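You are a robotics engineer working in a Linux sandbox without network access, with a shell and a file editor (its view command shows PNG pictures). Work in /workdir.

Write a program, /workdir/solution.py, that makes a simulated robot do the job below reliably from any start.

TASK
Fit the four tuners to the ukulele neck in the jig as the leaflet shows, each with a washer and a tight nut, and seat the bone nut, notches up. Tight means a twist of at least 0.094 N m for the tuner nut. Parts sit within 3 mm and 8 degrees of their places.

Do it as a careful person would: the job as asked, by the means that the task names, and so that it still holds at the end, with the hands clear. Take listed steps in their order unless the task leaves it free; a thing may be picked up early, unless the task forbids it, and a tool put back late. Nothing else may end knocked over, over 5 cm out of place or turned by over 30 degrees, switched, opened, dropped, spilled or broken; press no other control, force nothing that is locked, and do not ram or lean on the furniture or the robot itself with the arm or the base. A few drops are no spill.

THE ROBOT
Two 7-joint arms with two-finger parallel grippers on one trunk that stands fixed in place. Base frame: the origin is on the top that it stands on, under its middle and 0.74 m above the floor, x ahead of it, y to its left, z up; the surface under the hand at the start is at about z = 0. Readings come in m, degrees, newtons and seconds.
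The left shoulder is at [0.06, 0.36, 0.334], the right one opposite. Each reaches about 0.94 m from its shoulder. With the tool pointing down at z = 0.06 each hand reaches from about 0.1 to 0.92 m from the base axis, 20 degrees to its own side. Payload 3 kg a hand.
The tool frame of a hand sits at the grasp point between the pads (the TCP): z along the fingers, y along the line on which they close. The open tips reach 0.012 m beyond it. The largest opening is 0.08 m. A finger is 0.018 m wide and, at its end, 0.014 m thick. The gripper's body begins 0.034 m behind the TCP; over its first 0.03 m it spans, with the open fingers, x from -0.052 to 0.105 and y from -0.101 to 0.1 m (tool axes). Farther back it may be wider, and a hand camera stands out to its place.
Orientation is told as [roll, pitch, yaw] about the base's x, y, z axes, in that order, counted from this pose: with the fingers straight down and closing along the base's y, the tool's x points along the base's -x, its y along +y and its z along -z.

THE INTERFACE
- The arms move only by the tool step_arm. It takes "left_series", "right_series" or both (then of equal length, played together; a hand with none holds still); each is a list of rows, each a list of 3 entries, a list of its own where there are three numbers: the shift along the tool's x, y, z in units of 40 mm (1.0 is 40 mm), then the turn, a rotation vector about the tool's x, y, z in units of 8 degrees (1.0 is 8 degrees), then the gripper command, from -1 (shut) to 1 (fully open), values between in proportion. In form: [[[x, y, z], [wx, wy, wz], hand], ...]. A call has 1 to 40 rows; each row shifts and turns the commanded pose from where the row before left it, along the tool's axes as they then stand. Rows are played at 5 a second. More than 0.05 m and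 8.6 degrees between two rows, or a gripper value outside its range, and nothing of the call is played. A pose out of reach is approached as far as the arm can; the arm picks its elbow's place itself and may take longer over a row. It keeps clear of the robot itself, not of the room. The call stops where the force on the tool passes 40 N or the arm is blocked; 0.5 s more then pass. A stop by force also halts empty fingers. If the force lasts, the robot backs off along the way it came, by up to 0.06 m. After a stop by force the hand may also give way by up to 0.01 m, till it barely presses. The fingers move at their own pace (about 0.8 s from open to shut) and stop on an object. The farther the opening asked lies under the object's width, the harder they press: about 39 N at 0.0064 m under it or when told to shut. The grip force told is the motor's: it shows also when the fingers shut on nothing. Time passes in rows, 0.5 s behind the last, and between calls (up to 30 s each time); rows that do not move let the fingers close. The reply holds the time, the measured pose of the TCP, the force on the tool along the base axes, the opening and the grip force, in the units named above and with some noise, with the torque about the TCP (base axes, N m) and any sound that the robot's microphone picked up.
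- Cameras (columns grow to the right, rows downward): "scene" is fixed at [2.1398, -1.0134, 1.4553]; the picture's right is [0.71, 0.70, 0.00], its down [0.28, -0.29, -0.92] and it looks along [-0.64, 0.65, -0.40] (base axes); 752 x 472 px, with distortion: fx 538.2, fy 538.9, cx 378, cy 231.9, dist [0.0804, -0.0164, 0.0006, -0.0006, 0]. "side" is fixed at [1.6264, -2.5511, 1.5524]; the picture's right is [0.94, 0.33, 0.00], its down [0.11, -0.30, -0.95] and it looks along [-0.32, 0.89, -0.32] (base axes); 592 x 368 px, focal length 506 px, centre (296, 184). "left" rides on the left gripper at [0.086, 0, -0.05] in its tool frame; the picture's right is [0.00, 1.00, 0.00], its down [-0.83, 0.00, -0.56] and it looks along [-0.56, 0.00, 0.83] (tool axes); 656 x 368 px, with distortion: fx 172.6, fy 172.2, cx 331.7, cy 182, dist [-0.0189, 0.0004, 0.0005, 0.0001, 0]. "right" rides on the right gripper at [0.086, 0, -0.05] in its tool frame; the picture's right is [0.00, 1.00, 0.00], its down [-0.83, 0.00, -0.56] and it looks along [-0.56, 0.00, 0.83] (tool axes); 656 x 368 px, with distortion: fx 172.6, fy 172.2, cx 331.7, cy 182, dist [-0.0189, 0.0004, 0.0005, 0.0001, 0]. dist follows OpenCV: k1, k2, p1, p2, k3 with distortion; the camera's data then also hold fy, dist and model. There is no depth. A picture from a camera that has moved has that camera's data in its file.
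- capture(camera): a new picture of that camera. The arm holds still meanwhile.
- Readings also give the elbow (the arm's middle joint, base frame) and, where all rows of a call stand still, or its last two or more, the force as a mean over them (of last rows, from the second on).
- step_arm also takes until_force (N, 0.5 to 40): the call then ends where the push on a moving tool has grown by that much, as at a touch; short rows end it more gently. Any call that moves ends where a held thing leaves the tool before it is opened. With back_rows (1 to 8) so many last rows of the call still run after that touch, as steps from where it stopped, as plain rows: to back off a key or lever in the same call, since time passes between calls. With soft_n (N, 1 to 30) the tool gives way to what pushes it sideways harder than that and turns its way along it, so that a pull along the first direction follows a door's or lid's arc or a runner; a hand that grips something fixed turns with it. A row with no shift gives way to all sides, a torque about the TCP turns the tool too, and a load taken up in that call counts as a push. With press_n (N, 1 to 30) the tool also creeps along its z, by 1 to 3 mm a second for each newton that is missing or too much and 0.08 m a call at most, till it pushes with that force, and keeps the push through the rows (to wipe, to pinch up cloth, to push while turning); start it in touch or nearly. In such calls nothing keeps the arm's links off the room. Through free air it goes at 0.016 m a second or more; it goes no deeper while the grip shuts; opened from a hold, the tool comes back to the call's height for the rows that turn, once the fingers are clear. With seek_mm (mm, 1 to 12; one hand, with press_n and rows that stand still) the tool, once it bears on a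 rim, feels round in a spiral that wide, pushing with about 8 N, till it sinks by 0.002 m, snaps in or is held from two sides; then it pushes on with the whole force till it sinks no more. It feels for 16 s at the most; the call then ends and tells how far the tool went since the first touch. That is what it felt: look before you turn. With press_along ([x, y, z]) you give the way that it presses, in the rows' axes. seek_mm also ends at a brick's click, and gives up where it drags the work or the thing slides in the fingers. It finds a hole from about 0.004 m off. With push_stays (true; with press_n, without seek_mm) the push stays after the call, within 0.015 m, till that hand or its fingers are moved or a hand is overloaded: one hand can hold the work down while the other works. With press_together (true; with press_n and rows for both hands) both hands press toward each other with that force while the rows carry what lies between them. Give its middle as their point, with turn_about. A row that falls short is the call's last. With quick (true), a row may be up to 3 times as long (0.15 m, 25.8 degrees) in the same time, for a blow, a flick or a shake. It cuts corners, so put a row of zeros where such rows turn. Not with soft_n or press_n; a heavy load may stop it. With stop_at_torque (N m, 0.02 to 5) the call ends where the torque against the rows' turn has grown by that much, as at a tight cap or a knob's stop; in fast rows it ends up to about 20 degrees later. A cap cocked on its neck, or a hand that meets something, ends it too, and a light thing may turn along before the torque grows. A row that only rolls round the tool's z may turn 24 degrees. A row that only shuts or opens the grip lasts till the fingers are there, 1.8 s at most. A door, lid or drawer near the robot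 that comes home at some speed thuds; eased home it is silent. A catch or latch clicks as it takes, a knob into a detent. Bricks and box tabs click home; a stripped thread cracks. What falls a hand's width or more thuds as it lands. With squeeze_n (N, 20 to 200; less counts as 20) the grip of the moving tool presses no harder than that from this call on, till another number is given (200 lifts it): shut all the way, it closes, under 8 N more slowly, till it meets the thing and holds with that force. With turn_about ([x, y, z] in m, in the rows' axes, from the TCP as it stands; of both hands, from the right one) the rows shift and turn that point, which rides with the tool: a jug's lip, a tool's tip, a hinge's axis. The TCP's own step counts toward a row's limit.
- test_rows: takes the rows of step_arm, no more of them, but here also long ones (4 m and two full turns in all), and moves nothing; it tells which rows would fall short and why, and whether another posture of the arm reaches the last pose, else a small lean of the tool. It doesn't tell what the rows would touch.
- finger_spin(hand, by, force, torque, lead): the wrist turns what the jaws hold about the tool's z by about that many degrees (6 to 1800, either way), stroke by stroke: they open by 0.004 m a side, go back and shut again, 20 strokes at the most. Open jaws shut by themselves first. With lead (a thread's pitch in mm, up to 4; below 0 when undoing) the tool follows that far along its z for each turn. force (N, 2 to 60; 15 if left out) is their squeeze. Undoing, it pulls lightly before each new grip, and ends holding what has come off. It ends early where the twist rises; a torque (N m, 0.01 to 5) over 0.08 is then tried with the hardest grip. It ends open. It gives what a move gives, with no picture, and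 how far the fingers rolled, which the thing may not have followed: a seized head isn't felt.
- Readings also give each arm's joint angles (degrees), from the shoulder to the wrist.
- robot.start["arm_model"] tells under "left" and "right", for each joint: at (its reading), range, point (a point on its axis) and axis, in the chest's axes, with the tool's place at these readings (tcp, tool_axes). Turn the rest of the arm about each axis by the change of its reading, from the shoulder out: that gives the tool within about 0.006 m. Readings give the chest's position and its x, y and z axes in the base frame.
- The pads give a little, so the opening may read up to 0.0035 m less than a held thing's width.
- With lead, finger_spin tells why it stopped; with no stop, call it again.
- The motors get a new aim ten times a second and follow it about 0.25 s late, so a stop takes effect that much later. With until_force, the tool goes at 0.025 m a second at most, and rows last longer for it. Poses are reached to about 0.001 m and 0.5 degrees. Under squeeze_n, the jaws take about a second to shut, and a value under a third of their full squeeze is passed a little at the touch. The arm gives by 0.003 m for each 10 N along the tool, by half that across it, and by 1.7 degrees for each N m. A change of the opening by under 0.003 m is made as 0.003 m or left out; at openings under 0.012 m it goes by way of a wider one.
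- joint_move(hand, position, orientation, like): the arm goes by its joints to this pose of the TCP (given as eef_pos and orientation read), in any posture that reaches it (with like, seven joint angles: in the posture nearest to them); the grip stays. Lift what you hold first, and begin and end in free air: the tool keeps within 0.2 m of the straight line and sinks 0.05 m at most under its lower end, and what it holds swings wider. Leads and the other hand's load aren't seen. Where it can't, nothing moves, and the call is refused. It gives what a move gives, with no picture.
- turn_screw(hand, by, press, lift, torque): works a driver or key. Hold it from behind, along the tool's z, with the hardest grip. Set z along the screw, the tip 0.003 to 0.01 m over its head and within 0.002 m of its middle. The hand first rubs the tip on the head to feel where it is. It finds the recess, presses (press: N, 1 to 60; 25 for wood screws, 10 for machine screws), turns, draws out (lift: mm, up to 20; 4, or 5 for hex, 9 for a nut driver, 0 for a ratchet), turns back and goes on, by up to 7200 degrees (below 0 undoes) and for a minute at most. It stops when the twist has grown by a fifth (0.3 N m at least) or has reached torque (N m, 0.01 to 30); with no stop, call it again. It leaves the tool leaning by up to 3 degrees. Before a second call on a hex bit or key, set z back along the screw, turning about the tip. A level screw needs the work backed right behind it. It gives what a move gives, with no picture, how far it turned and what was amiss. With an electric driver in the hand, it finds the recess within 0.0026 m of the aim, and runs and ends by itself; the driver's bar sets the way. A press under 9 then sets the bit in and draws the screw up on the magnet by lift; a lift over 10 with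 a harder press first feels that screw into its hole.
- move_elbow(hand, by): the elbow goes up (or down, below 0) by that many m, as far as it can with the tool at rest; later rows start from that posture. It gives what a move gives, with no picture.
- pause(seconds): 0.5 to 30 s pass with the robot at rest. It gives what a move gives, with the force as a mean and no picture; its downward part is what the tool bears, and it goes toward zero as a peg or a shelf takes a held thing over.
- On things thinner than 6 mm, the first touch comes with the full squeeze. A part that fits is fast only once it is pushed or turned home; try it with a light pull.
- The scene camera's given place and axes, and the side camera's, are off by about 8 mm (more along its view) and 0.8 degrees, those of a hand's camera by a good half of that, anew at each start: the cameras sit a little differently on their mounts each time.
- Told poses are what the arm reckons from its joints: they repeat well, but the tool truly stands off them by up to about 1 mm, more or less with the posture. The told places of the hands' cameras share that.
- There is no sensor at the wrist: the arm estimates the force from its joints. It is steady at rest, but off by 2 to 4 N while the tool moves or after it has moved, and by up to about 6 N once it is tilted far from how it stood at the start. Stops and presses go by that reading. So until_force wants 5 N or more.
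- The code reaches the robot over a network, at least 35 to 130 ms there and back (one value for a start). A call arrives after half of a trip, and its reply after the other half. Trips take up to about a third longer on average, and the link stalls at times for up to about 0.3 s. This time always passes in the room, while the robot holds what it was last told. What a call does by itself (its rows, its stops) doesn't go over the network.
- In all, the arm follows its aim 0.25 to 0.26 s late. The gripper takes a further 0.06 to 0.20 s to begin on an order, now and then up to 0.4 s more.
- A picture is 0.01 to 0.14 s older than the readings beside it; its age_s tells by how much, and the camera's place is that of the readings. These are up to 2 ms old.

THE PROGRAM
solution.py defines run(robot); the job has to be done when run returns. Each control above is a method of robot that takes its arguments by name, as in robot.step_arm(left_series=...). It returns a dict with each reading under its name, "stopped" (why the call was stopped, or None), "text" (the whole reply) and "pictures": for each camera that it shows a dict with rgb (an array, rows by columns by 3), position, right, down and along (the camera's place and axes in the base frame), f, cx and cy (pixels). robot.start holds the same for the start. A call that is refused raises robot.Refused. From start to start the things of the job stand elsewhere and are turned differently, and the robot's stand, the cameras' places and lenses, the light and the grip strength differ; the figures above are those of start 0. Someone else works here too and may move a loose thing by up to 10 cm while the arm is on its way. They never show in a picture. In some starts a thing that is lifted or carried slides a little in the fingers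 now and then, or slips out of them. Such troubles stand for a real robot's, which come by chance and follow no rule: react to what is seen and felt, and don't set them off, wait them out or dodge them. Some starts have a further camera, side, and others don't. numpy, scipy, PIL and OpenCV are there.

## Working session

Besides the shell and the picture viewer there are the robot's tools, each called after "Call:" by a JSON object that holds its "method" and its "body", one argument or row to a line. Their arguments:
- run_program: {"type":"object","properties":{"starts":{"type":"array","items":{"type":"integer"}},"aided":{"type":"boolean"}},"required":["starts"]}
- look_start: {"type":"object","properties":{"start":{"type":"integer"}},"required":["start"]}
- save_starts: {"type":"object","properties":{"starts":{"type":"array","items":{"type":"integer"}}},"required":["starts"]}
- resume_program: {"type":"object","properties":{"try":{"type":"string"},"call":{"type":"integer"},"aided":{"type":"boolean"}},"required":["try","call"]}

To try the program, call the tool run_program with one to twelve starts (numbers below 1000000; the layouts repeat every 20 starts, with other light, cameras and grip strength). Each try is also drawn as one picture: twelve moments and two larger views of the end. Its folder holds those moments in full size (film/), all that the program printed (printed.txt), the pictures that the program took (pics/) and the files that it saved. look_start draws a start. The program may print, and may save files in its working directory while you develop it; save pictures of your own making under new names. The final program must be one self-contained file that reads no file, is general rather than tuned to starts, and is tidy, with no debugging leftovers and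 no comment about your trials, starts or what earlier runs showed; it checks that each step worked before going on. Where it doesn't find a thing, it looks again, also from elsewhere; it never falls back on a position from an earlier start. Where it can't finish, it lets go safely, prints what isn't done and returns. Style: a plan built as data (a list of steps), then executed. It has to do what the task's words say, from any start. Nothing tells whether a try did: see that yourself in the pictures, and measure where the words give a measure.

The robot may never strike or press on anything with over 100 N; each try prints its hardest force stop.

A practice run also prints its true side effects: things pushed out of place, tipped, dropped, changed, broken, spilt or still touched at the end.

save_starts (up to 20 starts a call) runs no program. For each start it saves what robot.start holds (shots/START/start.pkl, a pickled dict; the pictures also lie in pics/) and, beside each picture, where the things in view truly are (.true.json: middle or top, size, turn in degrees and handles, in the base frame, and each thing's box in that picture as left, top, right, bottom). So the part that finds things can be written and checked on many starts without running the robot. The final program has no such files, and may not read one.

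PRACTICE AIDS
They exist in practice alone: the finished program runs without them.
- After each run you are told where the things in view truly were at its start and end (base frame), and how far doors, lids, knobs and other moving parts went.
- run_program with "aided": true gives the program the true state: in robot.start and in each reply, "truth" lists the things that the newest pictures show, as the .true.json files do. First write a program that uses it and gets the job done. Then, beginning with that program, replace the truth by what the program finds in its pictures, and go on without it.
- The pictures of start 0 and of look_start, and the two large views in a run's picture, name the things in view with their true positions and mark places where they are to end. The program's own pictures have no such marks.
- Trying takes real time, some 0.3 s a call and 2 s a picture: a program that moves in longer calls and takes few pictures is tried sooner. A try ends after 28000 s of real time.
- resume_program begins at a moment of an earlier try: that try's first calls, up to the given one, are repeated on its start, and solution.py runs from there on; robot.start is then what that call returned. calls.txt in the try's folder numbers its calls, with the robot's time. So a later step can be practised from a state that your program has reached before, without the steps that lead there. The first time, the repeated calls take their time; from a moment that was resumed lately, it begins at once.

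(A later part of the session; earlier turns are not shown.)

```bash
cd /workdir; cat src/50_arm.py src/60_bench.py src/70_stock.py
```

```text
# ---------------------------------------------------------------- an arm

class Arm:
    """One arm, its gripper and its camera."""

    def __init__(self, robot, name):
        self.robot, self.name = robot, name
        self.side = 1 if name == "left" else -1
        self.shoulder = np.add(robot.start["arm_model"][name]["point"][0], robot.start["chest position"]) * 1000
        self.load, self.hold, self.held_width = None, np.eye(4), 0.0  # what it carries, and how
        self.read(robot.start)
        self.aim, self.aim_doubt, self.asked_opening = self.pose, 0.3, self.opening
        picture = robot.start["pictures"][name]
        camera = shift(*np.array(picture["position"]) * 1000)
        axes = np.stack([picture["right"], picture["down"], picture["along"]], 1)
        camera[:3, :3] = Rotation.from_matrix(axes).as_matrix()
        self.mount = inverse(self.pose) @ camera

    def read(self, reply):
        self.reply = reply
        self.pose = shift(*np.array(reply[self.name + "_eef_pos"]) * 1000)
        angles = reply[self.name + "_orientation"]
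        self.pose[:3, :3] = Rotation.from_euler("xyz", angles, degrees=True).as_matrix()
        self.pose = self.pose @ FINGERS_DOWN
        self.opening = reply[self.name + "_width"] * 1000
        if self.load:
            self.load.put(self.pose @ self.hold)

    def holds(self, width):
        return width - 3.5 < self.opening < width + 2.5

    def row(self, motion=np.eye(4)):
        return [(motion[:3, 3] / 40).tolist(), (turn_vector(motion) / 8).tolist(),
                float(np.clip(self.asked_opening / 40 - 1, -1, 1))]

    def rows_through(self, poses, stride, swing):
        way = [self.aim, *between([self.aim, *poses], stride, swing)]
        return [self.row(inverse(start) @ end) for start, end in zip(way, way[1:])]

    def play(self, rows, **options):
        """Play rows; tells whether all of them were played."""
        for first in range(0, len(rows), 40):
            self.read(self.robot.step_arm(**{self.name + "_series": rows[first:first + 40]}, **options))
            if self.reply["stopped"] or any("out of reach" in key for key in self.reply):
                return False
        return True

    def move(self, *poses, stride=35.0, swing=8.0, **options):
        """Go through the poses in straight lines; tells whether nothing stopped the move."""
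        whole = self.play(self.rows_through(poses, stride, swing) + [self.row()] * 2, **options)
        self.aim = poses[-1]
        distance, angle = gap(self.aim, self.pose)
        if not whole or distance > 6 or angle > 3:
            self.forget_aim()
            return False
        if distance < 1.5:  # readings scatter about the commanded pose, so they are averaged
            self.aim_doubt += 0.03
            share = self.aim_doubt / (self.aim_doubt + 1)
            self.aim, self.aim_doubt = blend(self.aim, self.pose, share), share
        return True

    def forget_aim(self):
        self.aim, self.aim_doubt = self.pose, 1.0

    def can_follow(self, poses):
        rows = self.rows_through(poses, 400, 45)[:40]
        return not any("fall short" in key for key in self.robot.test_rows(**{self.name + "_series": rows}))

    def grip(self, opening):
        self.asked_opening = opening
        self.play([self.row()])

    def look(self):
        return View(self.robot.capture(camera=self.name)["pictures"][self.name], self)

    def viewpoint(self, eye, yaw, pitch=0.0):
        """The tool pose that has the camera at the eye; pitch turns its view downward."""
        return shift(*eye) @ turn(Z, yaw) @ turn(Y, pitch) @ FINGERS_DOWN @ shift(*-self.mount[:3, 3])

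    def wrist(self, pose):
        """Where the forearm ends at a tool pose, and the angle of the last joint there."""
        inward = apply(inverse(pose), self.shoulder + 100 * Z) * (1, 1, 0)
        return apply(pose, 88 * unit(inward) - 207 * Z), wrap(self.side * bearing(inward) + 45) - 45

    def reaches(self, pose, spare=10.0, nearest=195.0):
        """Whether the elbow and the last joint, with degrees to spare, allow a tool pose."""
        wrist, roll = self.wrist(pose)
        return nearest < np.linalg.norm(wrist - self.shoulder) < 690 and abs(roll + 45) < 164 - spare

    def strain(self, pose):
        """A cost that grows towards the ends of the ranges of the elbow and the last joint."""
        wrist, roll = self.wrist(pose)
        return 20 * ((roll + 45) / 164) ** 4 + 2 * max(0, 220 - np.linalg.norm(wrist - self.shoulder))

    def forearm(self, pose):
        """The forearm at a tool pose, with the elbow up."""
        wrist = self.wrist(pose)[0]
        span = np.linalg.norm(self.shoulder - wrist)
        rise = np.arccos(np.clip((span ** 2 + 393 ** 2 - 327 ** 2) / (2 * span * 393), -1, 1))
        slope = np.degrees(np.arcsin((self.shoulder - wrist)[2] / span) + rise)
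        return Thing(FOREARM, shift(*wrist) @ turn(Z, bearing(self.shoulder - wrist)) @ turn(Y, 90 - slope))

    def sweep(self, start, end):
        """Poses from start to end that turn the hand the way that the last joint allows."""
        about_this = (self.side * (self.wrist(end)[1] - self.wrist(start)[1])
                      + wrap(bearing(end[:3, 3] - self.shoulder) - bearing(start[:3, 3] - self.shoulder)))
        whole = about_this + wrap(tool_yaw(end) - tool_yaw(start) - about_this)
        unturned = about(end[:3, 3], turn(Z, -whole)) @ end
        count = int(max(1, np.ceil(abs(whole) / 24)))
        way = [blend(start, unturned, (i + 1) / count) for i in range(count)]
        return [about(pose[:3, 3], turn(Z, whole * (i + 1) / count)) @ pose for i, pose in enumerate(way)]


# ---------------------------------------------------------------- the bench: free ways and looks

DETOURS = [(0, 0, 1)] + [(ahead, outward, first_rise)  # how a way leaves its ends; the share that it rises first
                         for ahead, outward in ((60, 0), (40, 70), (130, 0)) for first_rise in (1, 0.4, 0)]
AROUND = [(20, 55), (85, 0), (20, -55), (0, 0), (85, 65), (85, -65), (140, 0)]  # camera behind and aside of a point


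class Bench:
    """What stands where, and moving the arms among it."""

    def __init__(self, robot):
        self.robot = robot
        self.left, self.right = Arm(robot, "left"), Arm(robot, "right")
        self.things = []
        self.swing = 0.0  # added to the yaw of all looks, so that a second look differs from the first

    def other(self, arm):
        return self.right if arm is self.left else self.left

    def room(self, arm, pose, opening=None, ignore=None):
        """The least gap around an arm at a tool pose: as things are now, or planned with an opening."""
        moving = [Thing(finger_shape(round(opening or max(arm.opening, arm.asked_opening))), pose),
                  Thing(HAND, pose), arm.forearm(pose)]
        standing = [thing for thing in self.things if thing not in (ignore, arm.load)]
        if not opening:
            other = self.other(arm)
            standing += [Thing(HAND, other.pose), Thing(finger_shape(round(other.opening)), other.pose)]
            moving += [Thing(arm.load.shape, pose @ arm.hold)] if arm.load else []
        return min([part.low[2] for part in moving] + [part.clearance(thing) for part in moving for thing in standing])

    def route(self, arm, end):
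        """A way to a pose that is free and within reach: straight, or else over and round things."""
        ends = arm.aim, end
        tight = [(pose[:3, 3], self.room(arm, pose) - 1) for pose in ends]

        def free(pose):
            needed = min([9.0] + [room + 0.2 * np.linalg.norm(pose[:3, 3] - place) for place, room in tight])
            at_an_end = any(np.linalg.norm(pose[:3, 3] - place) < 40 for place, _ in tight)
            return (at_an_end or arm.reaches(pose, 0)) and self.room(arm, pose) >= needed

        def free_way(way):
            poses = list(between(way, 12, 7))
            return all(map(free, poses[::4])) and all(map(free, poses))

        @lru_cache
        def leg(which, height, detour):
            (ahead, outward, first_rise), pose = DETOURS[detour], ends[which]
            rise = max(0, height - pose[2, 3])
            way = [pose] + [raised(pose, first_rise * rise)] * 2 + [shift(ahead, outward * arm.side, rise) @ pose]
            return way if free_way(way) else None

        options = [(0, 0, 0)] + sorted(
            itertools.product((50, 90, 130, 170, 215), *[range(len(DETOURS))] * 2),
            key=lambda option: option[0] + sum(np.hypot(*DETOURS[detour][:2]) for detour in option[1:]))
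        refusals = 0
        for height, leaving, arriving in options:
            out, back = leg(0, height, leaving), leg(1, height, arriving)
            middle = out and back and arm.sweep(out[-1], back[-1])
            if middle and free_way(out[-1:] + middle):
                way = out[1:] + middle + back[-2::-1] if height else middle
                if arm.can_follow(way):
                    return way
                refusals += 1
                if refusals > 12:
                    break
        return None

    def travel(self, arm, end):
        way = self.route(arm, end)
        if way is None:
            raise Trouble(f"no free way for the {arm.name} arm")
        self.follow(arm, way)

    def follow(self, arm, way):
        if not arm.move(*way):
            raise Trouble(f"the {arm.name} arm was stopped on its way")

    def park(self, arm):
        place = (480, 520 * arm.side, 260)
        if np.linalg.norm(arm.aim[:3, 3] - place) > 20:
            self.travel(arm, tool_down(place, -45 * arm.side))

    def arms_for(self, place):
        return sorted((self.left, self.right), key=lambda arm: np.linalg.norm(arm.shoulder - place))

    def call_on(self, arm):
        """Clear the bench for an arm."""
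        self.park(self.other(arm))
        return arm

    def looks(self, arm, target, offsets, height=120, yaw=None, count=None):
        """Pictures of a point from camera places (behind, aside) of it, at a yaw that is free."""
        yaw = (tool_yaw(arm.aim) if yaw is None else yaw) + self.swing
        count = count or len(offsets)
        options = itertools.product((0, 20, 35), (0, 35, 70), np.arange(-165, 181, 15))
        for pitch, higher, swing in sorted(options, key=lambda o: 5 * o[0] + 3 * o[1] + abs(o[2])):
            poses = [arm.viewpoint(target + (height + higher + 1.2 * pitch) * Z - behind * level(yaw + swing)
                                   + aside * level(yaw + swing + 90), yaw + swing, pitch)
                     for behind, aside in offsets]
            poses = [pose for pose in poses if arm.reaches(pose, 20) and self.room(arm, pose) > 9][:count]
            way = len(poses) == count and self.route(arm, poses[0])
            if way:
                self.follow(arm, way)
                views = [arm.look()]
                for pose in poses[1:]:
                    way = self.route(arm, pose)
                    if way:
                        self.follow(arm, way)
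                        views.append(arm.look())
                return views
        raise Trouble("no free place to look from")


# ---------------------------------------------------------------- keeping track of things

OVERVIEWS = [(560, -40, 180), (480, -40, 180), (470, -220, 90)]  # tool x, y and yaw
SURVEY = [(90, 0, 90), (90, 120, 90), (-90, 120, 90), (-90, 0, 90), (0, -60, 0)]  # ahead, outward and yaw
SURVEY_CENTRES = [(70, -350, 10), (70, 350, 10), (70, -110, 10), (70, 110, 10)]  # on the mat
HEAD_MIDDLE = (0, -150, HEAD_TOP)


def flat_distance(first, second):
    return np.linalg.norm((np.asarray(first) - second)[:2])


class Stock(Bench):
    """The bench, kept up to date from pictures."""

    def __init__(self, robot):
        super().__init__(robot)
        self.mat = self.leaflet = self.jig = self.neck = None
        self.calibrated = []
        self.last_seen = {}  # for each kind, where a part of it went missing
        self.mirages = []  # where a close look found nothing

    def parts(self, kind):
        return [thing for thing in self.things if thing.kind is kind]

    def fitted(self, kind):
        return [part for part in self.parts(kind) if part.seat is not None]

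    def loose(self, kind):
        return [part for part in self.parts(kind) if part.seat is None]

    def ground(self):
        return Ground([self.mat, self.jig] + [self.neck] * (self.neck.seat is not None))

    def screens(self, place, but=None):
        """The things that may hide a place from a camera."""
        return [thing for thing in self.things
                if thing is not but and (thing.kind is None or flat_distance(thing.centre, place) < 100)]

    def forget(self, part):
        self.things.remove(part)
        self.last_seen[part.kind] = part.centre

    def move_jig(self, pose):
        self.jig.put(pose)
        for thing in self.things:
            if thing.seat is not None:
                thing.put(pose @ thing.seat)

    def find_fixtures(self):
        """Find the mat, the leaflet, the jig and the neck from high above."""
        arm, views = self.call_on(self.right), []
        for x, y, yaw in OVERVIEWS:
            self.travel(arm, tool_down((x, y + self.swing, 290), yaw))
            views.append(arm.look())
        mat = self.mat.pose if self.calibrated else find_mat(views)
        leaflet, _ = find_flat(LEAFLET, mat @ shift(-207), (30, 130), 6, views)
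        neck, neck_score = find_neck(mat, views)
        if self.neck and self.neck.seat is not None:
            jig, jig_score = fit(NECK, shift(*neck[:2, 3]) @ turn(Z, bearing(neck[:3, 0])), views, FLAT), neck_score
        else:
            jig, jig_score = find_flat(JIG, mat, (110, 110) if self.swing else (40, 60), 12, views, [Thing(NECK, neck)])
        if min(neck_score, jig_score) < 0.4:
            raise Trouble("the jig and the neck were not both found")
        if not self.things:
            self.things = [Thing(shape, mat) for shape in (MAT, LEAFLET, JIG, NECK)]
            self.mat, self.leaflet, self.jig, self.neck = self.things
        for thing, pose in zip(self.things, (mat, leaflet, jig, neck)):
            thing.put(pose)
        self.move_jig(jig)

    def calibrate(self, name):
        """Measure where a camera sits on its hand, from views of the jig all round."""
        arm, views = self.call_on(getattr(self, name)), []
        for yaw, y, height in ((0, -150, 100), (90, -150, 100), (180, -150, 100), (180, 20, 170), (0, 60, 170)):
            views += self.looks(arm, apply(self.jig.pose, (0, y, BLOCK_TOP)), [(30, 0)], height, -yaw * arm.side)
        before = arm.mount
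        jig = fit_mount(arm, JIG, self.jig.pose, views, (10, 8, 6) + COARSE, [self.neck])
        if match(JIG, jig, views, [self.neck]) < 0.55:
            arm.mount = before
            raise Astray(f"the {name} camera's pictures do not agree on the jig")
        self.move_jig(jig)
        self.calibrated.append(arm)

    def follow_jig(self, views, least=0.0):
        """Refit the jig, by the neck once that is in it; a move under the least is taken for noise."""
        shape, hiding = (JIG, self.things[3:]) if self.neck.seat is None else (NECK, self.things[4:])
        hiding = [thing for thing in hiding if thing in self.screens(apply(self.jig.pose, HEAD_MIDDLE))]
        frame = self.jig.pose @ shift(*HEAD_MIDDLE)
        pose = fit(shape, self.jig.pose, views, (2, 2, 0, 0, 0, 0.5), COARSE, hiding, frame)
        if match(shape, pose, views, hiding) < 0.35:
            raise Astray("the jig is not where it was")
        if flat_distance(apply(pose, HEAD_MIDDLE), frame[:3, 3]) > least:
            self.move_jig(pose)

    def notice(self, kind, views, centre, reach):
        """Add the missing parts of a kind that the pictures show about a place."""
        if len(self.parts(kind)) >= kind.count:
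            return
        ground, cells = self.ground(), centre + grid(steps(reach, 1.5), steps(reach, 1.5))[:, :, 0]
        places = [spot for spot in spots(kind, cells, views, ground, self.things[:4])
                  if apply(inverse(self.mat.pose), spot)[0] < 258
                  and all(flat_distance(spot, mirage) > 6 for mirage in self.mirages)]
        for thorough, most in ((False, 10), (True, 3)):
            known = [thing for thing in self.things if thing.kind]
            places = [spot for spot in places
                      if all(part.shape.distance(apply(inverse(part.pose), [spot]))[0] > 4 for part in known)]
            missing = kind.count - len(self.parts(kind))
            found = [identify(kind, spot, views, ground, self.screens(spot), thorough)
                     for spot in places[:most + missing] if missing]
            for part in sorted(found, key=lambda part: -part.score):
                apart = all(part.clearance(other) > -1.5 for other in self.things if other.kind)
                if part.score > 0.8 * kind.sure and apart and len(self.parts(kind)) < kind.count:
                    self.things.append(part)

    def survey(self, centre, kinds):
        """Look for missing parts about a place on the mat."""
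        centre = apply(self.mat.pose, centre)
        arm, views = self.call_on(self.arms_for(centre)[0]), []
        for ahead, outward, yaw in SURVEY:
            target = np.clip(centre + (ahead, outward * arm.side, 0), (300, -600, 10), (640, 600, 10))
            views += self.looks(arm, target, [(50, 0)], 190, -yaw * arm.side)
        for kind in kinds:
            self.notice(kind, views, centre, 230)

    def second_look(self, part, views):
        """What the pictures show where a part is believed to be."""
        spot = apply(part.pose, part.kind.anchor_of(part.shape))
        scene = part.kind, spot, views, self.ground(), self.screens(spot, part)
        found = identify(*scene, False, [part.pose])
        if found.score < part.kind.sure + 0.1 or tilt(found.pose) > 3:
            found = max(found, identify(*scene, True, [found.pose]), key=lambda option: option.score)
        return found

    def inspect(self, arm, part):
        """Look at a part and its neighbours from close by; tells whether it is there."""
        place = part.centre
        views = self.looks(arm, place, AROUND, 105, count=3)
        neighbours = [other for kind in KINDS for other in self.loose(kind)
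                      if other is not part and flat_distance(other.centre, place) < 60]
        for other in [part] + neighbours:
            found = self.second_look(other, views)
            if found.score > (other.kind.sure if other is part else other.score):
                other.shape, other.score = found.shape, found.score
                other.put(found.pose)
            elif other is part or found.score < 0.6 * other.kind.sure:
                self.forget(other)
                self.mirages.append(other.centre)
        for kind in KINDS:
            self.notice(kind, views, place, 70)
        return part in self.things

    def locate(self, kind):
        """A loose part of a kind, seen from close by; the one that stands best comes first."""
        centres = sorted(SURVEY_CENTRES, key=lambda centre: flat_distance(
            apply(self.mat.pose, centre), self.last_seen.get(kind, self.jig.centre)))
        for _ in range(12):
            if kind in self.last_seen and len(self.parts(kind)) < kind.count:
                self.survey(apply(inverse(self.mat.pose), self.last_seen.pop(kind)), [kind])
            elif self.loose(kind):
                part = min(self.loose(kind), key=lambda part: part.snags + tilt(part.pose) / 60 - part.score)
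                if self.inspect(self.call_on(self.arms_for(part.centre)[0]), part):
                    return part
            elif centres:
                self.survey(centres.pop(0), [kind])
        raise Trouble(f"no loose {kind.name} was found")
```

```bash
cd /workdir; cat src/80_handling.py
```

```text
# ---------------------------------------------------------------- grasps and seats

ALL_ROUND = range(0, 360, 15)


@dataclass(frozen=True, eq=False)
class Grasp:
    pose: np.ndarray  # of the tool in the part's frame, as the jaws close
    hold: np.ndarray  # of the part in the tool's frame, once it is pressed between them
    width: float
    cost: float
    lowest: float  # how far above its seat the part is brought; None if the grasp only serves to move it


def grasps(frame, width, headings, leans, pads, lowest=None, cost=0.0, skews=(0,)):
    """Grasps that close across a frame's z, lean about the closing line and have its origin at (x, z) on the pads."""
    found = []
    for heading, lean, skew, (x, z) in itertools.product(headings, leans, skews, pads):
        jaws, pad = frame @ tool_down((0, 0, 0), heading) @ turn(Y, lean), shift(-x, 0, -z)
        found.append(Grasp(jaws @ turn(X, skew) @ pad, inverse(jaws @ pad), width,
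                           cost + 0.5 * abs(lean) + abs(skew) + 2 * abs(x), lowest))
    return found


def tuner_grasps(side):
    bush, knob = shift(0, 0, 26), shift(31, 5 * side, 6) @ turn(X, 90)
    return (grasps(bush, 7.7, ALL_ROUND, steps(30, 10), [(0, 2)], -4)
            + grasps(bush, 7.7, ALL_ROUND, steps(90, 10), [(0, 2), (-4, 8), (4, 8)])
            + grasps(knob, 5.6, (0, 180), steps(180, 15), [(0, 8)], cost=30, skews=steps(20, 10)))


def neck_grasps():
    return [grasp for y in (20, 0, 45, -25, 70) for heading, lowest in ((-90, -1.5), (90, None))
            for grasp in grasps(shift(0, y, 70), 38.9 + 0.039 * y, [heading], steps(20, 10), [(0, 6)],
                                lowest, abs(y - 20) / 2)]


def washer_grasps():
    rim, headings = shift(0, 0, WASHER_HEIGHT / 2), np.arange(0, 360, 7.5)
    return [grasp for lean in steps(20, 5)
            for grasp in grasps(rim, 17, headings, [lean], [(0, 9)], 3 + 0.15 * abs(lean))
            ] + grasps(rim, 17, ALL_ROUND, [0], [(0, 11.3)], 3, cost=40)


def nut_grasps():
    middle, flats = shift(0, 0, NUT_HEIGHT / 2), range(0, 360, 60)
    return (grasps(middle, 13.1, flats, [0], [(0, 10)], 3)
            + grasps(middle, 13.1, flats, steps(90, 10), [(x, 10) for x in (0, -6, 6, -9, 9)])
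            + grasps(middle, 14.0, ALL_ROUND, steps(90, 10), [(x, 10) for x in (0, -5, 5)], cost=25))


def bone_grasps():
    faces, ends = (-90, 90), (0, 180)
    return (grasps(shift(0, 0, 7.5), 5, faces, [0], [(x, 10.2) for x in (0, -4, 4)], 1)
            + grasps(shift(0, 0, 6), 5, faces, steps(60, 10), [(x, 9) for x in (0, -12, 12)])
            + grasps(shift(0, 0, 5), 36, ends, steps(180, 10), [(0, 9), (-7.5, 10.9), (7.5, 10.9)]))


@dataclass(frozen=True, eq=False)
class Recipe:
    """How a part is held and where it goes."""
    seats: list  # in the jig's frame
    grasps: list
    hover: float  # height over the seat at which it is clear of everything
    entered: float  # if it stops higher than this over the seat, it stands on a rim
    force: float  # that ends the way down


def over_posts(height, yaws, side=0):
    return [shift(x, y, height) @ turn(Z, yaw) for x, y in POSTS if x * side >= 0 for yaw in yaws]


RECIPES = {
    TUNERS[1]: Recipe(over_posts(POCKET_FLOOR, [0], 1), tuner_grasps(1), 14, 3.5, 12),
    TUNERS[-1]: Recipe(over_posts(POCKET_FLOOR, [180], -1), tuner_grasps(-1), 14, 3.5, 12),
    NECK: Recipe([np.eye(4)], neck_grasps(), 38, 2, 12),
    WASHER: Recipe(over_posts(HEAD_TOP, range(0, 360, 30)), washer_grasps(), 24, 7, 8),
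    NUT: Recipe(over_posts(HEAD_TOP + WASHER_HEIGHT, range(0, 360, 30)), nut_grasps(), 23, 10, 6),
    BONE: Recipe([shift(0, SLOT_Y, SLOT_FLOOR) @ turn(Z, yaw) for yaw in (-90, 90)], bone_grasps(), 12, 2.2, 8)}
MARGINS = [(14, 3.0, 0), (9, 1.5, 20), (5, 0.5, 50)]  # opening over the part's width, room kept, cost
RELEASE = 9  # how much wider than the part the jaws open to let go


def drawn_back(pose, length):
    """A tool pose drawn back along the jaws' faces, as nearly upward as they allow."""
    return shift(*length * unit(Z - pose[2, 1] * pose[:3, 1])) @ pose


def hand_tilt(pose):
    return 180 - tilt(pose)


def attitudes(shape, hold, width):
    """Tool poses that set a held part on a floor at the origin, by how upright they leave it."""
    hand = np.vstack([finger_shape(round(width + RELEASE)).corners, HAND.corners + 3 * Z])
    options = []
    for lean in steps(55, 5):
        tool = FINGERS_DOWN @ turn(Y, lean)
        bottom = apply(tool @ hold, shape.corners)[:, 2].min()
        fall = max(0, bottom - apply(tool, hand)[:, 2].min() + 1)
        if fall < 5:
            options.append((tilt(tool @ hold) + 0.3 * abs(lean) + 3 * fall, raised(tool, fall + 0.5 - bottom)))
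    return sorted(options, key=lambda option: option[0])


# ---------------------------------------------------------------- taking and putting down

class Handler(Stock):
    """Plans and makes the moves with a part in the hand."""

    def jaws_fit(self, arm, pose, opening, margin, ignore=None):
        """Whether the hand can come down to a pose with this opening, keeping a margin to its sides."""
        return (all(arm.reaches(drawn_back(pose, back), 3, 170) for back in (0, 40))
                and self.room(arm, pose, opening, ignore) > -0.4
                and all(self.room(arm, drawn_back(pose, back), opening, ignore) > margin
                        for back in (margin + 0.6, 10, 20, 30, 40)))

    def takings(self, part, rate):
        """Arm, grasp and opening for each way to take a part, roomy and well rated ones first."""
        options = []
        for rank, arm in enumerate(self.arms_for(part.centre)):
            for grasp in RECIPES[part.shape].grasps:
                pose = part.pose @ grasp.pose
                cost = rate(arm, grasp) if hand_tilt(pose) < 52 else None
                if cost is not None:
                    cost += 100 * rank + hand_tilt(pose) / 2 + arm.strain(pose)
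                    options += [(cost + extra, arm, grasp, grasp.width + wider, margin)
                                for wider, margin, extra in MARGINS]
        for _, arm, grasp, opening, margin in sorted(options, key=lambda option: option[0]):
            pose, shut = part.pose @ grasp.pose, grasp.width + 2
            if (self.jaws_fit(arm, pose, opening, margin) and self.room(arm, pose, shut, part) > -0.4
                    and Thing(finger_shape(round(shut)), np.eye(4)).clearance(Thing(part.shape, grasp.hold)) > 0):
                yield arm, grasp, opening

    def free_seats(self, arm, part, grasp):
        """Seats that are not yet taken, and the tool pose at each, the least strained first."""
        taken = [other.seat[:3, 3] for other in self.fitted(part.kind) if other is not part]
        options = [(seat, raised(self.jig.pose @ seat @ grasp.pose, max(0, grasp.lowest)))
                   for seat in RECIPES[part.shape].seats
                   if all(flat_distance(seat[:3, 3], place) > 5 for place in taken)]
        return sorted(options, key=lambda option: arm.strain(option[1]))

    def fittings(self, part):
        """Arm, grasp, opening and seat for each way to fit a part from where it lies."""
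        def rate(arm, grasp):
            if grasp.lowest is None or (part is self.neck and arm is self.right):
                return None
            if part.shape in (WASHER, NUT):
                return grasp.cost
            return min((grasp.cost + arm.strain(pose) for _, pose in self.free_seats(arm, part, grasp)), default=None)

        for arm, grasp, opening in self.takings(part, rate):
            for seat, pose in self.free_seats(arm, part, grasp):
                if arm.reaches(pose) and self.jaws_fit(arm, pose, grasp.width + RELEASE, 0.5, part):
                    yield arm, grasp, opening, seat
                    break

    def resting_places(self, arm, part, hold, width):
        """Tool poses that leave a part on a clear spot, as upright as may be."""
        if part is self.neck:
            rest = self.mat.pose @ shift(165, 0, REST_TOP - HEAD_BOTTOM + 1)
            poses = [rest @ about(HEAD.centre, turn(Z, yaw)) @ inverse(hold) for yaw in sorted(steps(12, 3), key=abs)]
        else:
            heights = Ground([thing for thing in self.things if thing is not part])
            disc = np.vstack([ring(radius, 0, 40) for radius in range(4, 56, 6)])
            places = apply(self.mat.pose, grid(np.arange(-50, 215, 12), steps(460, 12)).reshape(-1, 3))
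            places = [place + heights.under(place) * Z for place in places
                      if np.ptp(heights.under(place + disc)) == 0 and heights.under(place) < MAT_TOP + 1]
            places.sort(key=lambda place: flat_distance(place, part.centre) + flat_distance(place, arm.shoulder + 430 * X))
            poses = [shift(*place) @ turn(Z, yaw + self.swing) @ shift(*-apply(tool @ hold, part.shape.centre)[:2]) @ tool
                     for _, tool in attitudes(part.shape, hold, width)[:3] for place in places[:30:5]
                     for yaw in sorted(steps(180, 30), key=lambda yaw: abs(yaw + 45 * arm.side))]
        for pose in poses:
            if (arm.reaches(pose) and self.jaws_fit(arm, pose, width + RELEASE, 0.5, part)
                    and all(Thing(part.shape, raised(pose @ hold, 3)).clearance(thing) > 0
                            for thing in self.things if thing is not part)):
                yield pose

    def take_to_fit(self, part):
        """Take a part so that it can be fitted; gives the arm, the grasp and the seat, or None."""
        for arm, grasp, opening, seat in itertools.islice(self.fittings(part), 20):
            if self.take(arm, part, grasp, opening):
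                return arm, grasp, seat
        return None

    def rearrange(self, part):
        """Move a part that cannot be fitted from where it lies to a clear spot."""
        def rate(_, grasp):
            costs = [0] if part is self.neck else [cost for cost, _ in attitudes(part.shape, grasp.hold, grasp.width)]
            return costs[0] + grasp.cost / 2 if costs else None

        for arm, grasp, opening in itertools.islice(self.takings(part, rate), 60):
            can_rest = next(self.resting_places(arm, part, grasp.hold, grasp.width), None) is not None
            if can_rest and self.take(arm, part, grasp, opening):
                return self.set_aside(arm)
        raise Trouble("there is no room to take hold of the part")

    def take(self, arm, part, grasp, opening):
        """Grip and lift a part; tells whether the arm has a way there."""
        pose = part.pose @ grasp.pose
        self.call_on(arm).asked_opening = opening
        way = self.route(arm, drawn_back(pose, 40))
        if way is None or not arm.can_follow(way + [pose]):
            return False
        self.follow(arm, way)
        self.check_still_there(part, arm.look())
        arm.move(drawn_back(pose, 20), stride=10)
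        arm.move(pose, stride=4, until_force=8)
        miss = (inverse(arm.pose) @ pose)[:3, 3]
        if np.linalg.norm(miss) > 2:
            raise Trouble("the jaws met something on their way down")
        arm.grip(0)
        if not arm.holds(grasp.width):
            arm.grip(opening)
            raise Trouble("the jaws did not close on the part")
        arm.load, arm.hold, arm.held_width = part, shift(miss[0], 0, miss[2]) @ grasp.hold, grasp.width
        if not arm.move(raised(arm.aim, 60 if part is self.neck else 25), stride=8) or not arm.holds(grasp.width):
            raise Trouble("the part did not come up with the jaws")
        return True

    def check_still_there(self, part, view):
        hiding = self.screens(part.centre, part)
        pose = fit(part.shape, part.pose, [view], FLAT, COARSE[2:], hiding)
        found, expected = support(part.shape, pose, [view], hiding)
        moved = found < 0.2 * (expected - 15) or np.linalg.norm(apply(pose, part.shape.centre) - part.centre) > 3
        if moved and not part.snags:
            raise (Astray if part is self.neck else Trouble)("the part has moved")

    def let_go(self, arm):
        arm.load = None
        arm.grip(arm.held_width + RELEASE)
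        arm.move(drawn_back(arm.aim, 30), stride=8)

    def set_aside(self, arm):
        for pose in itertools.islice(self.resting_places(arm, arm.load, arm.hold, arm.held_width), 12):
            way = self.route(arm, raised(pose, 20))
            if way and arm.can_follow(way + [pose]):
                self.follow(arm, way)
                arm.move(pose, stride=3, until_force=7)
                return self.let_go(arm)
        raise Trouble("there is no clear spot to put the part down")

    def check_hold(self, arm, view):
        """Correct the hold where the picture shows that the part has slid in the jaws."""
        part, hiding = arm.load, self.screens(arm.load.centre, arm.load)
        slides = [arm.pose @ shift(x, 0, z) @ about(8 * Z, turn(Y, swing)) @ arm.hold
                  for x in steps(2, 1) for z in steps(6, 1) for swing in steps(24, 4)]
        slack = (0.5, 0, 2, 0, 4, 4 if part.kind is TUNER_KIND else 0)
        poses = [fit(part.shape, pose, [view], slack, FINE, hiding, arm.pose)
                 for pose in [part.pose] + search(part.shape, np.array(slides), [view], 1.0, 1, 2, 2)]
        before, best = match(part.shape, part.pose, [view], hiding), max(
            poses, key=lambda pose: match(part.shape, pose, [view], hiding))
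        distance, angle = gap(part.pose, best)
        if match(part.shape, best, [view], hiding) > before + 0.12 and (distance > 0.8 or angle > 3):
            arm.hold = inverse(arm.pose) @ best
            part.put(best)

    def over(self, arm, seat, height):
        """The tool pose that has its load this high over a seat."""
        return raised(self.jig.pose @ seat @ inverse(arm.hold), height)

    def insert(self, arm, seat, lowest):
        """Lower the load into its seat, trying small offsets while it lands on a rim."""
        recipe = RECIPES[arm.load.shape]
        self.travel(arm, self.over(arm, seat, recipe.hover))
        view = arm.look()
        self.follow_jig([view], least=0.8)
        self.check_hold(arm, view)
        height = recipe.hover
        for offset in np.vstack([ring(0, 0, 1), ring(0.8, 0, 5), ring(1.6, 0, 8)]):
            aside = shift(*offset)
            arm.move(raised(arm.aim, height - self.height_over(arm, seat)), aside @ self.over(arm, seat, height))
            arm.move(aside @ self.over(arm, seat, lowest), stride=2, until_force=recipe.force)
            if not arm.holds(arm.held_width):
                raise Trouble("the part has left the jaws")
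            if self.height_over(arm, seat) < recipe.entered:
                return
            height = self.height_over(arm, seat) + 2.5
        raise Trouble("the part does not go into its place")

    def height_over(self, arm, seat):
        return arm.pose[2, 3] - self.over(arm, seat, 0)[2, 3]
```

```bash
cd /workdir; cat src/90_job.py; cat dev/trace.py; cat dev/dbg.py
```

```text
# ---------------------------------------------------------------- the job

NUT_TORQUE = 0.16  # N m, well over what counts as tight
THREAD_PITCH = 1.0


class Job(Handler):
    """The steps of the leaflet."""

    def seat_of(self, part):
        """The seat in which a part is seen to sit, if any."""
        local = inverse(self.jig.pose) @ part.pose
        seat = min(RECIPES[part.shape].seats, key=lambda seat: sum(gap(seat, local)))
        distance, angle = gap(seat, local)
        return seat if distance < 2.2 and (tilt(local) if part.shape in (WASHER, NUT) else angle) < 7 else None

    def fit_part(self, kind, count):
        """Fit one more small part, so that this many of its kind are in place."""
        for _ in range(4):
            if len(self.fitted(kind)) >= count:
                return
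            part = self.locate(kind)
            part.seat = None if kind is NUT_KIND else self.seat_of(part)
            try:
                if part.seat is None:
                    self.bring_home(part)
            finally:
                part.snags += part.seat is None
        if len(self.fitted(kind)) < count:
            raise Trouble(f"the {kind.name} could not be set up for fitting")

    def bring_home(self, part):
        taken = self.take_to_fit(part)
        if taken is None:
            return self.rearrange(part)
        arm, grasp, seat = taken
        self.insert(arm, seat, grasp.lowest)
        if part.kind is NUT_KIND:
            self.tighten(arm)
        self.let_go(arm)
        part.put(self.jig.pose @ seat)
        if part.kind is BONE_KIND:
            self.press_home(arm, part)
        part.seat = self.seat_of(part) if self.inspect(arm, part) else None
        if part.seat is None:
            raise Trouble(f"the {part.kind.name} is not seen in its place")
        self.move_jig(self.jig.pose)

    def tighten(self, arm):
        """Run a nut down its thread till the twist has twice risen to the torque."""
        arm.load, stops = None, 0
        for _ in range(8):
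            arm.read(self.robot.finger_spin(hand=arm.name, by=720, force=15, torque=NUT_TORQUE, lead=THREAD_PITCH))
            arm.forget_aim()
            arm.asked_opening = arm.opening
            stops += "twist" in (arm.reply["stopped"] or "")
            if stops == 2:
                return
        raise Trouble("the nut does not get tight")

    def press_home(self, arm, part):
        """Push the bone nut down with the shut fingertips."""
        top = tool_down(apply(part.pose, (0, 0, BONE_HEIGHT + FINGERTIP)), tool_yaw(arm.aim))
        arm.grip(0)
        arm.move(raised(top, 10), stride=8)
        arm.move(raised(top, -5), stride=1, until_force=14)
        arm.move(raised(top, 25), stride=8)

    def make_room(self):
        """Move away the parts that the hand could not get at with the neck in the jig."""
        lying = self.neck.pose
        for part in self.loose(NUT_KIND) + self.loose(BONE_KIND):
            self.neck.put(self.jig.pose)
            near = NECK.distance(apply(inverse(self.jig.pose), [part.centre + 50 * Z]))[0] < 80
            hemmed_in = near and next(self.takings(part, lambda *_: 0), None) is None
            self.neck.put(lying)
            if hemmed_in and part.snags < 2 and part in self.things:
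                part.snags += 1
                if self.inspect(self.call_on(self.arms_for(part.centre)[0]), part):
                    self.rearrange(part)

    def fit_neck(self):
        """Lower the neck over the posts with the left hand while the right one watches."""
        self.follow_jig(self.looks(self.call_on(self.right), apply(self.jig.pose, HEAD_MIDDLE), AROUND, 105, 90, 3))
        if self.seat_of(self.neck) is None:
            taken = self.take_to_fit(self.neck)
            if taken is None:
                self.rearrange(self.neck)
                self.find_fixtures()
                taken = self.take_to_fit(self.neck)
            if taken is None:
                raise Trouble("the neck cannot be taken so that it fits")
            arm, grasp, seat = taken
            hover = RECIPES[NECK].hover
            self.travel(arm, self.over(arm, seat, hover + 4))
            self.watch_neck(self.looks(self.right, apply(self.neck.pose, HEAD_MIDDLE), [(60, 0)], 95, 90))
            for height in (hover, hover - 3, 25, 14, 5):
                arm.move(self.over(arm, seat, height), stride=2, until_force=RECIPES[NECK].force)
                self.watch_neck([self.right.look()])
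            arm.move(self.over(arm, seat, grasp.lowest), stride=2, until_force=RECIPES[NECK].force)
            self.let_go(arm)
        views = self.looks(self.call_on(self.left), apply(self.jig.pose, HEAD_MIDDLE), AROUND, 105, count=3)
        pose, score = best_fit(NECK, [self.neck.pose], views, (2, 2, 3, 1, 1, 1), COARSE, self.fitted(TUNER_KIND))
        self.neck.put(pose)
        if score < 0.35 or self.seat_of(self.neck) is None:
            raise Astray("the neck is not seen to lie in the jig")
        self.neck.seat = np.eye(4)
        self.follow_jig(views)

    def watch_neck(self, views):
        """Measure how the neck lies in the left hand."""
        frame = self.neck.pose @ shift(*HEAD_MIDDLE)
        pose = fit(NECK, self.neck.pose, views, (3, 3, 3, 1, 1, 0.5), COARSE, frame=frame)
        if match(NECK, pose, views) < 0.35:
            raise Trouble("the neck's head is not seen where it should be")
        self.left.hold = inverse(self.left.pose) @ pose
        self.neck.put(pose)

    def clear_hands(self):
        self.park(self.left)
        self.park(self.right)

    def recover(self):
        """After a trouble: back away from the work, and put down what is still held."""
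        for arm in (self.left, self.right):
            arm.forget_aim()
            if arm.load and not arm.holds(arm.held_width):
                lost, arm.load = arm.load, None
                if lost.kind:
                    self.forget(lost)
            if arm.pose[2, 3] < 130:
                arm.move(drawn_back(arm.aim, 45), stride=8, until_force=15)
        for arm in (self.left, self.right):
            if arm.load:
                self.set_aside(self.call_on(arm))


@dataclass(frozen=True)
class Step:
    name: str
    action: object
    arguments: tuple = ()


def one_by_one(kind, name):
    return [Step(f"{name} {count}", Job.fit_part, (kind, count)) for count in range(1, kind.count + 1)]


PLAN = [
    Step("find the jig and the neck", Job.find_fixtures),
    Step("calibrate the left camera", Job.calibrate, ("left",)),
    Step("find the small parts", Job.survey, (SURVEY_CENTRES[1], KINDS[1:])),
    Step("calibrate the right camera", Job.calibrate, ("right",)),
    Step("find the tuners", Job.survey, (SURVEY_CENTRES[0], KINDS[:1])),
    *one_by_one(TUNER_KIND, "put in tuner"),
    Step("make room for the neck", Job.make_room),
    Step("lower the neck over the posts", Job.fit_neck),
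    *one_by_one(WASHER_KIND, "put on washer"),
    *one_by_one(NUT_KIND, "screw on and tighten nut"),
    Step("seat the bone nut", Job.fit_part, (BONE_KIND, 1)),
    Step("move the hands clear", Job.clear_hands)]
SWINGS = (0, 45, -45, 90, -90, 20)  # one for each try of a step


def carry_out(job, step):
    """Try a step till it works; tells whether it did."""
    trouble = None
    for job.swing in SWINGS:
        try:
            if trouble:
                job.recover()
            if isinstance(trouble, Astray):
                job.find_fixtures()
            step.action(job, *step.arguments)
            return True
        except (Trouble, job.robot.Refused) as error:
            print(f"{step.name}: {error}")
            trouble, job.mirages = error, []
    return False


def run(robot):
    job = Job(robot)
    for number, step in enumerate(PLAN):
        if not carry_out(job, step):
            print("Not done:", "; ".join(step.name for step in PLAN[number:-1]))
            carry_out(job, Step("let go", Job.recover))
            carry_out(job, PLAN[-1])
            return
    print("The tuners, washers, nuts and the bone nut are fitted.")

import functools, io, os, traceback
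LOG=open('log.txt','w',buffering=1); TRUTH={}; SHOT=[0]; CALLS=[0]
def log(*a): print(*a,file=LOG)
def f1(v): return '('+' '.join('%.1f'%x for x in np.ravel(v))+')'
def name_of(t): return t.kind.name if t.kind else 'neck'
def terr(t):
    key={'tuner':'ukulele tuner','nut':'tuner nut','bone nut':'bone','washer':'washer','neck':'ukulele neck'}[name_of(t)]
    c=[np.array(x['centre'])*1000 for x in TRUTH.get('now',[]) if key in x['name']]
    return '' if not c else ' true%+.1f'%min(np.linalg.norm(x-t.centre) for x in c)
def show(j,t): L=inverse(j.jig.pose)@t.pose; return f"{name_of(t)}{'-' if t.shape is TUNERS[-1] else ''} {f1(L[:3,3])} y{bearing(L[:3,0]):.0f} t{tilt(L):.0f} s{t.score:.2f}{terr(t)}"
NAMED={}
for _k,_v in list(globals().items()):
    if isinstance(_v,(Shape,Kind)) or _k in ("Job","Arm","Thing"): NAMED[_k]=_v
NAMED.update(T1=TUNERS[1],T2=TUNERS[-1])
class _P(pickle.Pickler):
    def persistent_id(self,o):
        if o is ROBOT[0]: return 'robot'
        for k,v in NAMED.items():
            if o is v: return k
class _U(pickle.Unpickler):
    def persistent_load(self,k): return ROBOT[0] if k=='robot' else NAMED[k]
ROBOT=[None]
def stash(j,name,**extra):
    r=[a.reply for a in (j.left,j.right)]; j.left.reply=j.right.reply=None
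    _P(open(name+'.pkl','wb')).dump(dict(job=j,**extra)); j.left.reply,j.right.reply=r
def unstash(f): return _U(open(f,'rb')).load()
def vmeta(V): return [dict(n=v.n,name=v.arm.name,tool=v.tool,opening=v.op) for v in V]
def hook(cls,name):
    def deco(f):
        old=getattr(cls,name)
        def new(*a,**k): return f(old,*a,**k)
        setattr(cls,name,new)
        for s in PLAN:
            if s.action is old: object.__setattr__(s,'action',new)
    return deco
class Spy:
    def __init__(s,r): s.r=r; s.start=r.start; s.Refused=r.Refused
    def __getattr__(s,n):
        def call(**k):
            CALLS[0]+=1; out=getattr(s.r,n)(**k)
            if n=='capture': SHOT[0]+=1; TRUTH['now']=out.get('truth',[])
            if out.get('stopped') and 'until_force' not in k and n!='finger_spin' or any('out of reach' in x for x in out): log('   STOP',CALLS[0],n,(out.get('stopped') or 'out of reach')[:110])
            for x in out:
                if 'sound' in x or 'heard' in x: log('   SOUND',CALLS[0],out[x])
            if n=='finger_spin': log('   spin',out.get('fingers rolled'),f1(np.array(out[k['hand']+'_eef_pos'])*1000),(out.get('stopped') or '')[:50])
            return out
        return call
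@hook(Arm,'look')
def _(old,a): v=old(a); v.n=SHOT[0]; v.op=a.opening; LASTV.append(v); del LASTV[:-6]; return v
LASTV=[]
def snap(j,tag,V,**extra): stash(j,f'k{V[-1].n:03d}_{tag}',views=vmeta(V),**extra)
@hook(Job,'find_fixtures')
def _(old,j):
    old(j); V=LASTV[-3:]; log(' fixtures jig',desc(j.jig.pose),'%.2f'%match(JIG,j.jig.pose,V,[j.neck]),show(j,j.neck),'%.2f'%match(NECK,j.neck.pose,V),'leaf',f1(j.leaflet.pose[:2,3]),'%.2f'%match(LEAFLET,j.leaflet.pose,V))
@hook(Job,'calibrate')
def _(old,j,n): old(j,n); log(' cal',n,desc(j.jig.pose),'%.2f'%match(JIG,j.jig.pose,LASTV[-5:],[j.neck]))
@hook(Job,'notice')
def _(old,j,kind,V,c,r):
    b=list(j.things); old(j,kind,V,c,r)
    for t in j.things:
        if t not in b: log('  noticed',V[-1].n,show(j,t))
@hook(Job,'survey')
def _(old,j,c,k): log(' survey',f1(c)); old(j,c,k); snap(j,'survey',LASTV[-5:])
@hook(Job,'second_look')
def _(old,j,p,V):
    snap(j,'look%d'%j.things.index(p),V); f=old(j,p,V); log('  look',V[-1].n,show(j,f),'moved %.1f'%np.linalg.norm(f.centre-p.centre)); return f
@hook(Job,'check_still_there')
def _(old,j,p,v):
    snap(j,'still%d'%j.things.index(p),[v]); h=j.screens(p.centre,p); q=fit(p.shape,p.pose,[v],FLAT,COARSE[2:],h); a,b=support(p.shape,q,[v],h); log('  hover',v.n,'m%.2f w%.0f'%(a/b,b),f1(apply(q,p.shape.centre)-p.centre)); old(j,p,v)
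@hook(Job,'take')
def _(old,j,a,p,g,o):
    q=p.pose@g.pose; r=old(j,a,p,g,o); log('  take',a.name,name_of(p),r,'tilt %.0f yaw %.0f open+%.0f cost %.0f'%(hand_tilt(q),tool_yaw(q),o-g.width,g.cost),'w%.1f'%a.opening,'miss',f1((a.hold-g.hold)[:3,3]) if r else ''); return r
@hook(Job,'set_aside')
def _(old,j,a): p=a.load; old(j,a); log('  set aside',show(j,p))
@hook(Job,'follow_jig')
def _(old,j,V,least=0.):
    snap(j,'jig',V); b=j.jig.pose
    try: old(j,V,0.)
    finally:
        n=j.jig.pose; d=apply(n,HEAD_MIDDLE)-apply(b,HEAD_MIDDLE); log('  jig',V[-1].n,f1(d[:2]),'m%.2f'%match(JIG if j.neck.seat is None else NECK,n,V,j.things[4:]))
    if np.linalg.norm(d)<=least: j.move_jig(b)
@hook(Job,'check_hold')
def _(old,j,a,v):
    snap(j,'hold',[v]); p=a.load; h=j.screens(p.centre,p); b=a.hold; q=fit(p.shape,p.pose,[v],(.5,0,2,0,4,4*(p.kind is TUNER_KIND)),FINE,h,a.pose); m=match(p.shape,p.pose,[v],h); D=inverse(a.pose)@q@inverse(b); old(j,a,v)
    log('  hold',v.n,'m%.2f>%.2f'%(m,match(p.shape,q,[v],h)),f1(D[:3,3]),f1(turn_vector(D)),'' if a.hold is b else 'CHANGED '+f1((a.hold@inverse(b))[:3,3])+f1(turn_vector(a.hold@inverse(b))))
@hook(Job,'insert')
def _(old,j,a,seat,low):
    m=Arm.move
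    def move(s,*p,**k):
        r=m(s,*p,**k)
        if 'until_force' in k: log('   tap',f1((s.pose-j.over(s,seat,0))[:3,3]),'free' if r else 'touch')
        return r
    Arm.move=move
    try: old(j,a,seat,low)
    finally: Arm.move=m
@hook(Job,'watch_neck')
def _(old,j,V):
    snap(j,'neck',V); b=j.neck.pose; old(j,V); L=inverse(j.jig.pose)@j.neck.pose; log('  watch',V[-1].n,'head',f1(apply(L,HEAD_MIDDLE)-HEAD_MIDDLE),f1(turn_vector(L)),'corr',f1(apply(j.neck.pose,HEAD_MIDDLE)-apply(b,HEAD_MIDDLE)),'m%.2f'%match(NECK,j.neck.pose,V))
@hook(Job,'seat_of')
def _(old,j,p):
    r=old(j,p)
    if p is j.neck: L=inverse(j.jig.pose)@p.pose; log('  neck at',f1(apply(L,HEAD_MIDDLE)-HEAD_MIDDLE),f1(turn_vector(L)))
    return r
_carry,_run=carry_out,run
def carry_out(j,step):
    n=PLAN.index(step) if step in PLAN else 99; stash(j,'step%02d'%n); log(f'== {n} {step.name} call {CALLS[0]} real {_time.time()-T0:.0f}'); return _carry(j,step)
_print=print
def print(*a,**k):
    _print(*a,**k)
    if 'file' not in k: _print('!!',CALLS[0],*a,file=LOG)
def run(robot):
    global T0; T0=_time.time(); ROBOT[0]=robot=Spy(robot)
    try:
        if robot.start.get('pictures') and not robot.start.get('time_s'): return _run(robot)
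        f,n=open('/workdir/dev/resume.txt').read().split(); j=unstash(f'/workdir/runs/{f}/step{int(n):02d}.pkl')['job']
        for step in PLAN[int(n):]:
            if not carry_out(j,step): break
    except Exception: log(traceback.format_exc()); raise
    finally: log('end real %.0f calls %d'%(_time.time()-T0,CALLS[0]))

# ---- development only
import pickle, time as _time
np.set_printoptions(precision=2, suppress=True, linewidth=160)
def desc(T): return f"{T[:3,3].round(2)} yaw {bearing(T[:3,0]):.1f} tilt {tilt(T):.1f}"
def keep(name, views, **extra):
    pickle.dump(dict(views=[dict(rgb=v.rgb,tool=v.tool,focal=v.focal,middle=v.middle,lens=v.lens,opening=2*abs(v.fingers.solids[0].corners[0,1]),mount=v.arm.mount,name=v.arm.name) for v in views],**extra),open(name+'.pkl','wb'))
def crop(v, items, centre, w=48, k=4, h=None):
    h=h or w; u0,v0=np.round(v.project(np.array(centre,float))).astype(int); u0=int(np.clip(u0,0,655)); v0=int(np.clip(v0,0,367))
    im=cv2.copyMakeBorder(v.rgb,400,400,400,400,0)[v0+400-h:v0+400+h,u0+400-w:u0+400+w]
    im=cv2.resize(im,None,fx=k,fy=k,interpolation=cv2.INTER_CUBIC)
    for n,it in enumerate(items):
        for q in (v.edges(*it)[1]-[u0-w,v0-h]+.5)*k-.5:
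            cv2.circle(im,tuple(np.round(q*16).astype(int)),14,[(255,0,255),(0,255,255),(255,255,0)][n%3],-1,cv2.LINE_AA,4)
    return im[::-1,::-1]
def tile(ims,n):
    h=max(i.shape[0] for i in ims); w=max(i.shape[1] for i in ims)
    ims=[cv2.copyMakeBorder(np.ascontiguousarray(i),0,h-i.shape[0],0,w-i.shape[1],0) for i in ims]
    ims+= [np.zeros_like(ims[0])]*(-len(ims)%n)
    return np.vstack([np.hstack(ims[i:i+n]) for i in range(0,len(ims),n)])
def save(f,im): cv2.imwrite(f,np.ascontiguousarray(im[:,:,::-1] if im.ndim==3 else im))
class FakeArm: pass
def loadk(f):
    d=pickle.load(open(f,'rb')); out=[]; arms={}
    for e in d['views']:
        a=arms.setdefault(e['name'],FakeArm()); a.mount=e['mount']; a.name=e['name']
        v=View.__new__(View); v.rgb=e['rgb']; v.arm=a; v.tool=e['tool']; v.focal=e['focal']; v.middle=e['middle']; v.lens=e['lens']; v.fingers=finger_shape(round(e['opening'])); out.append(v)
    d['views']=out; return d
```

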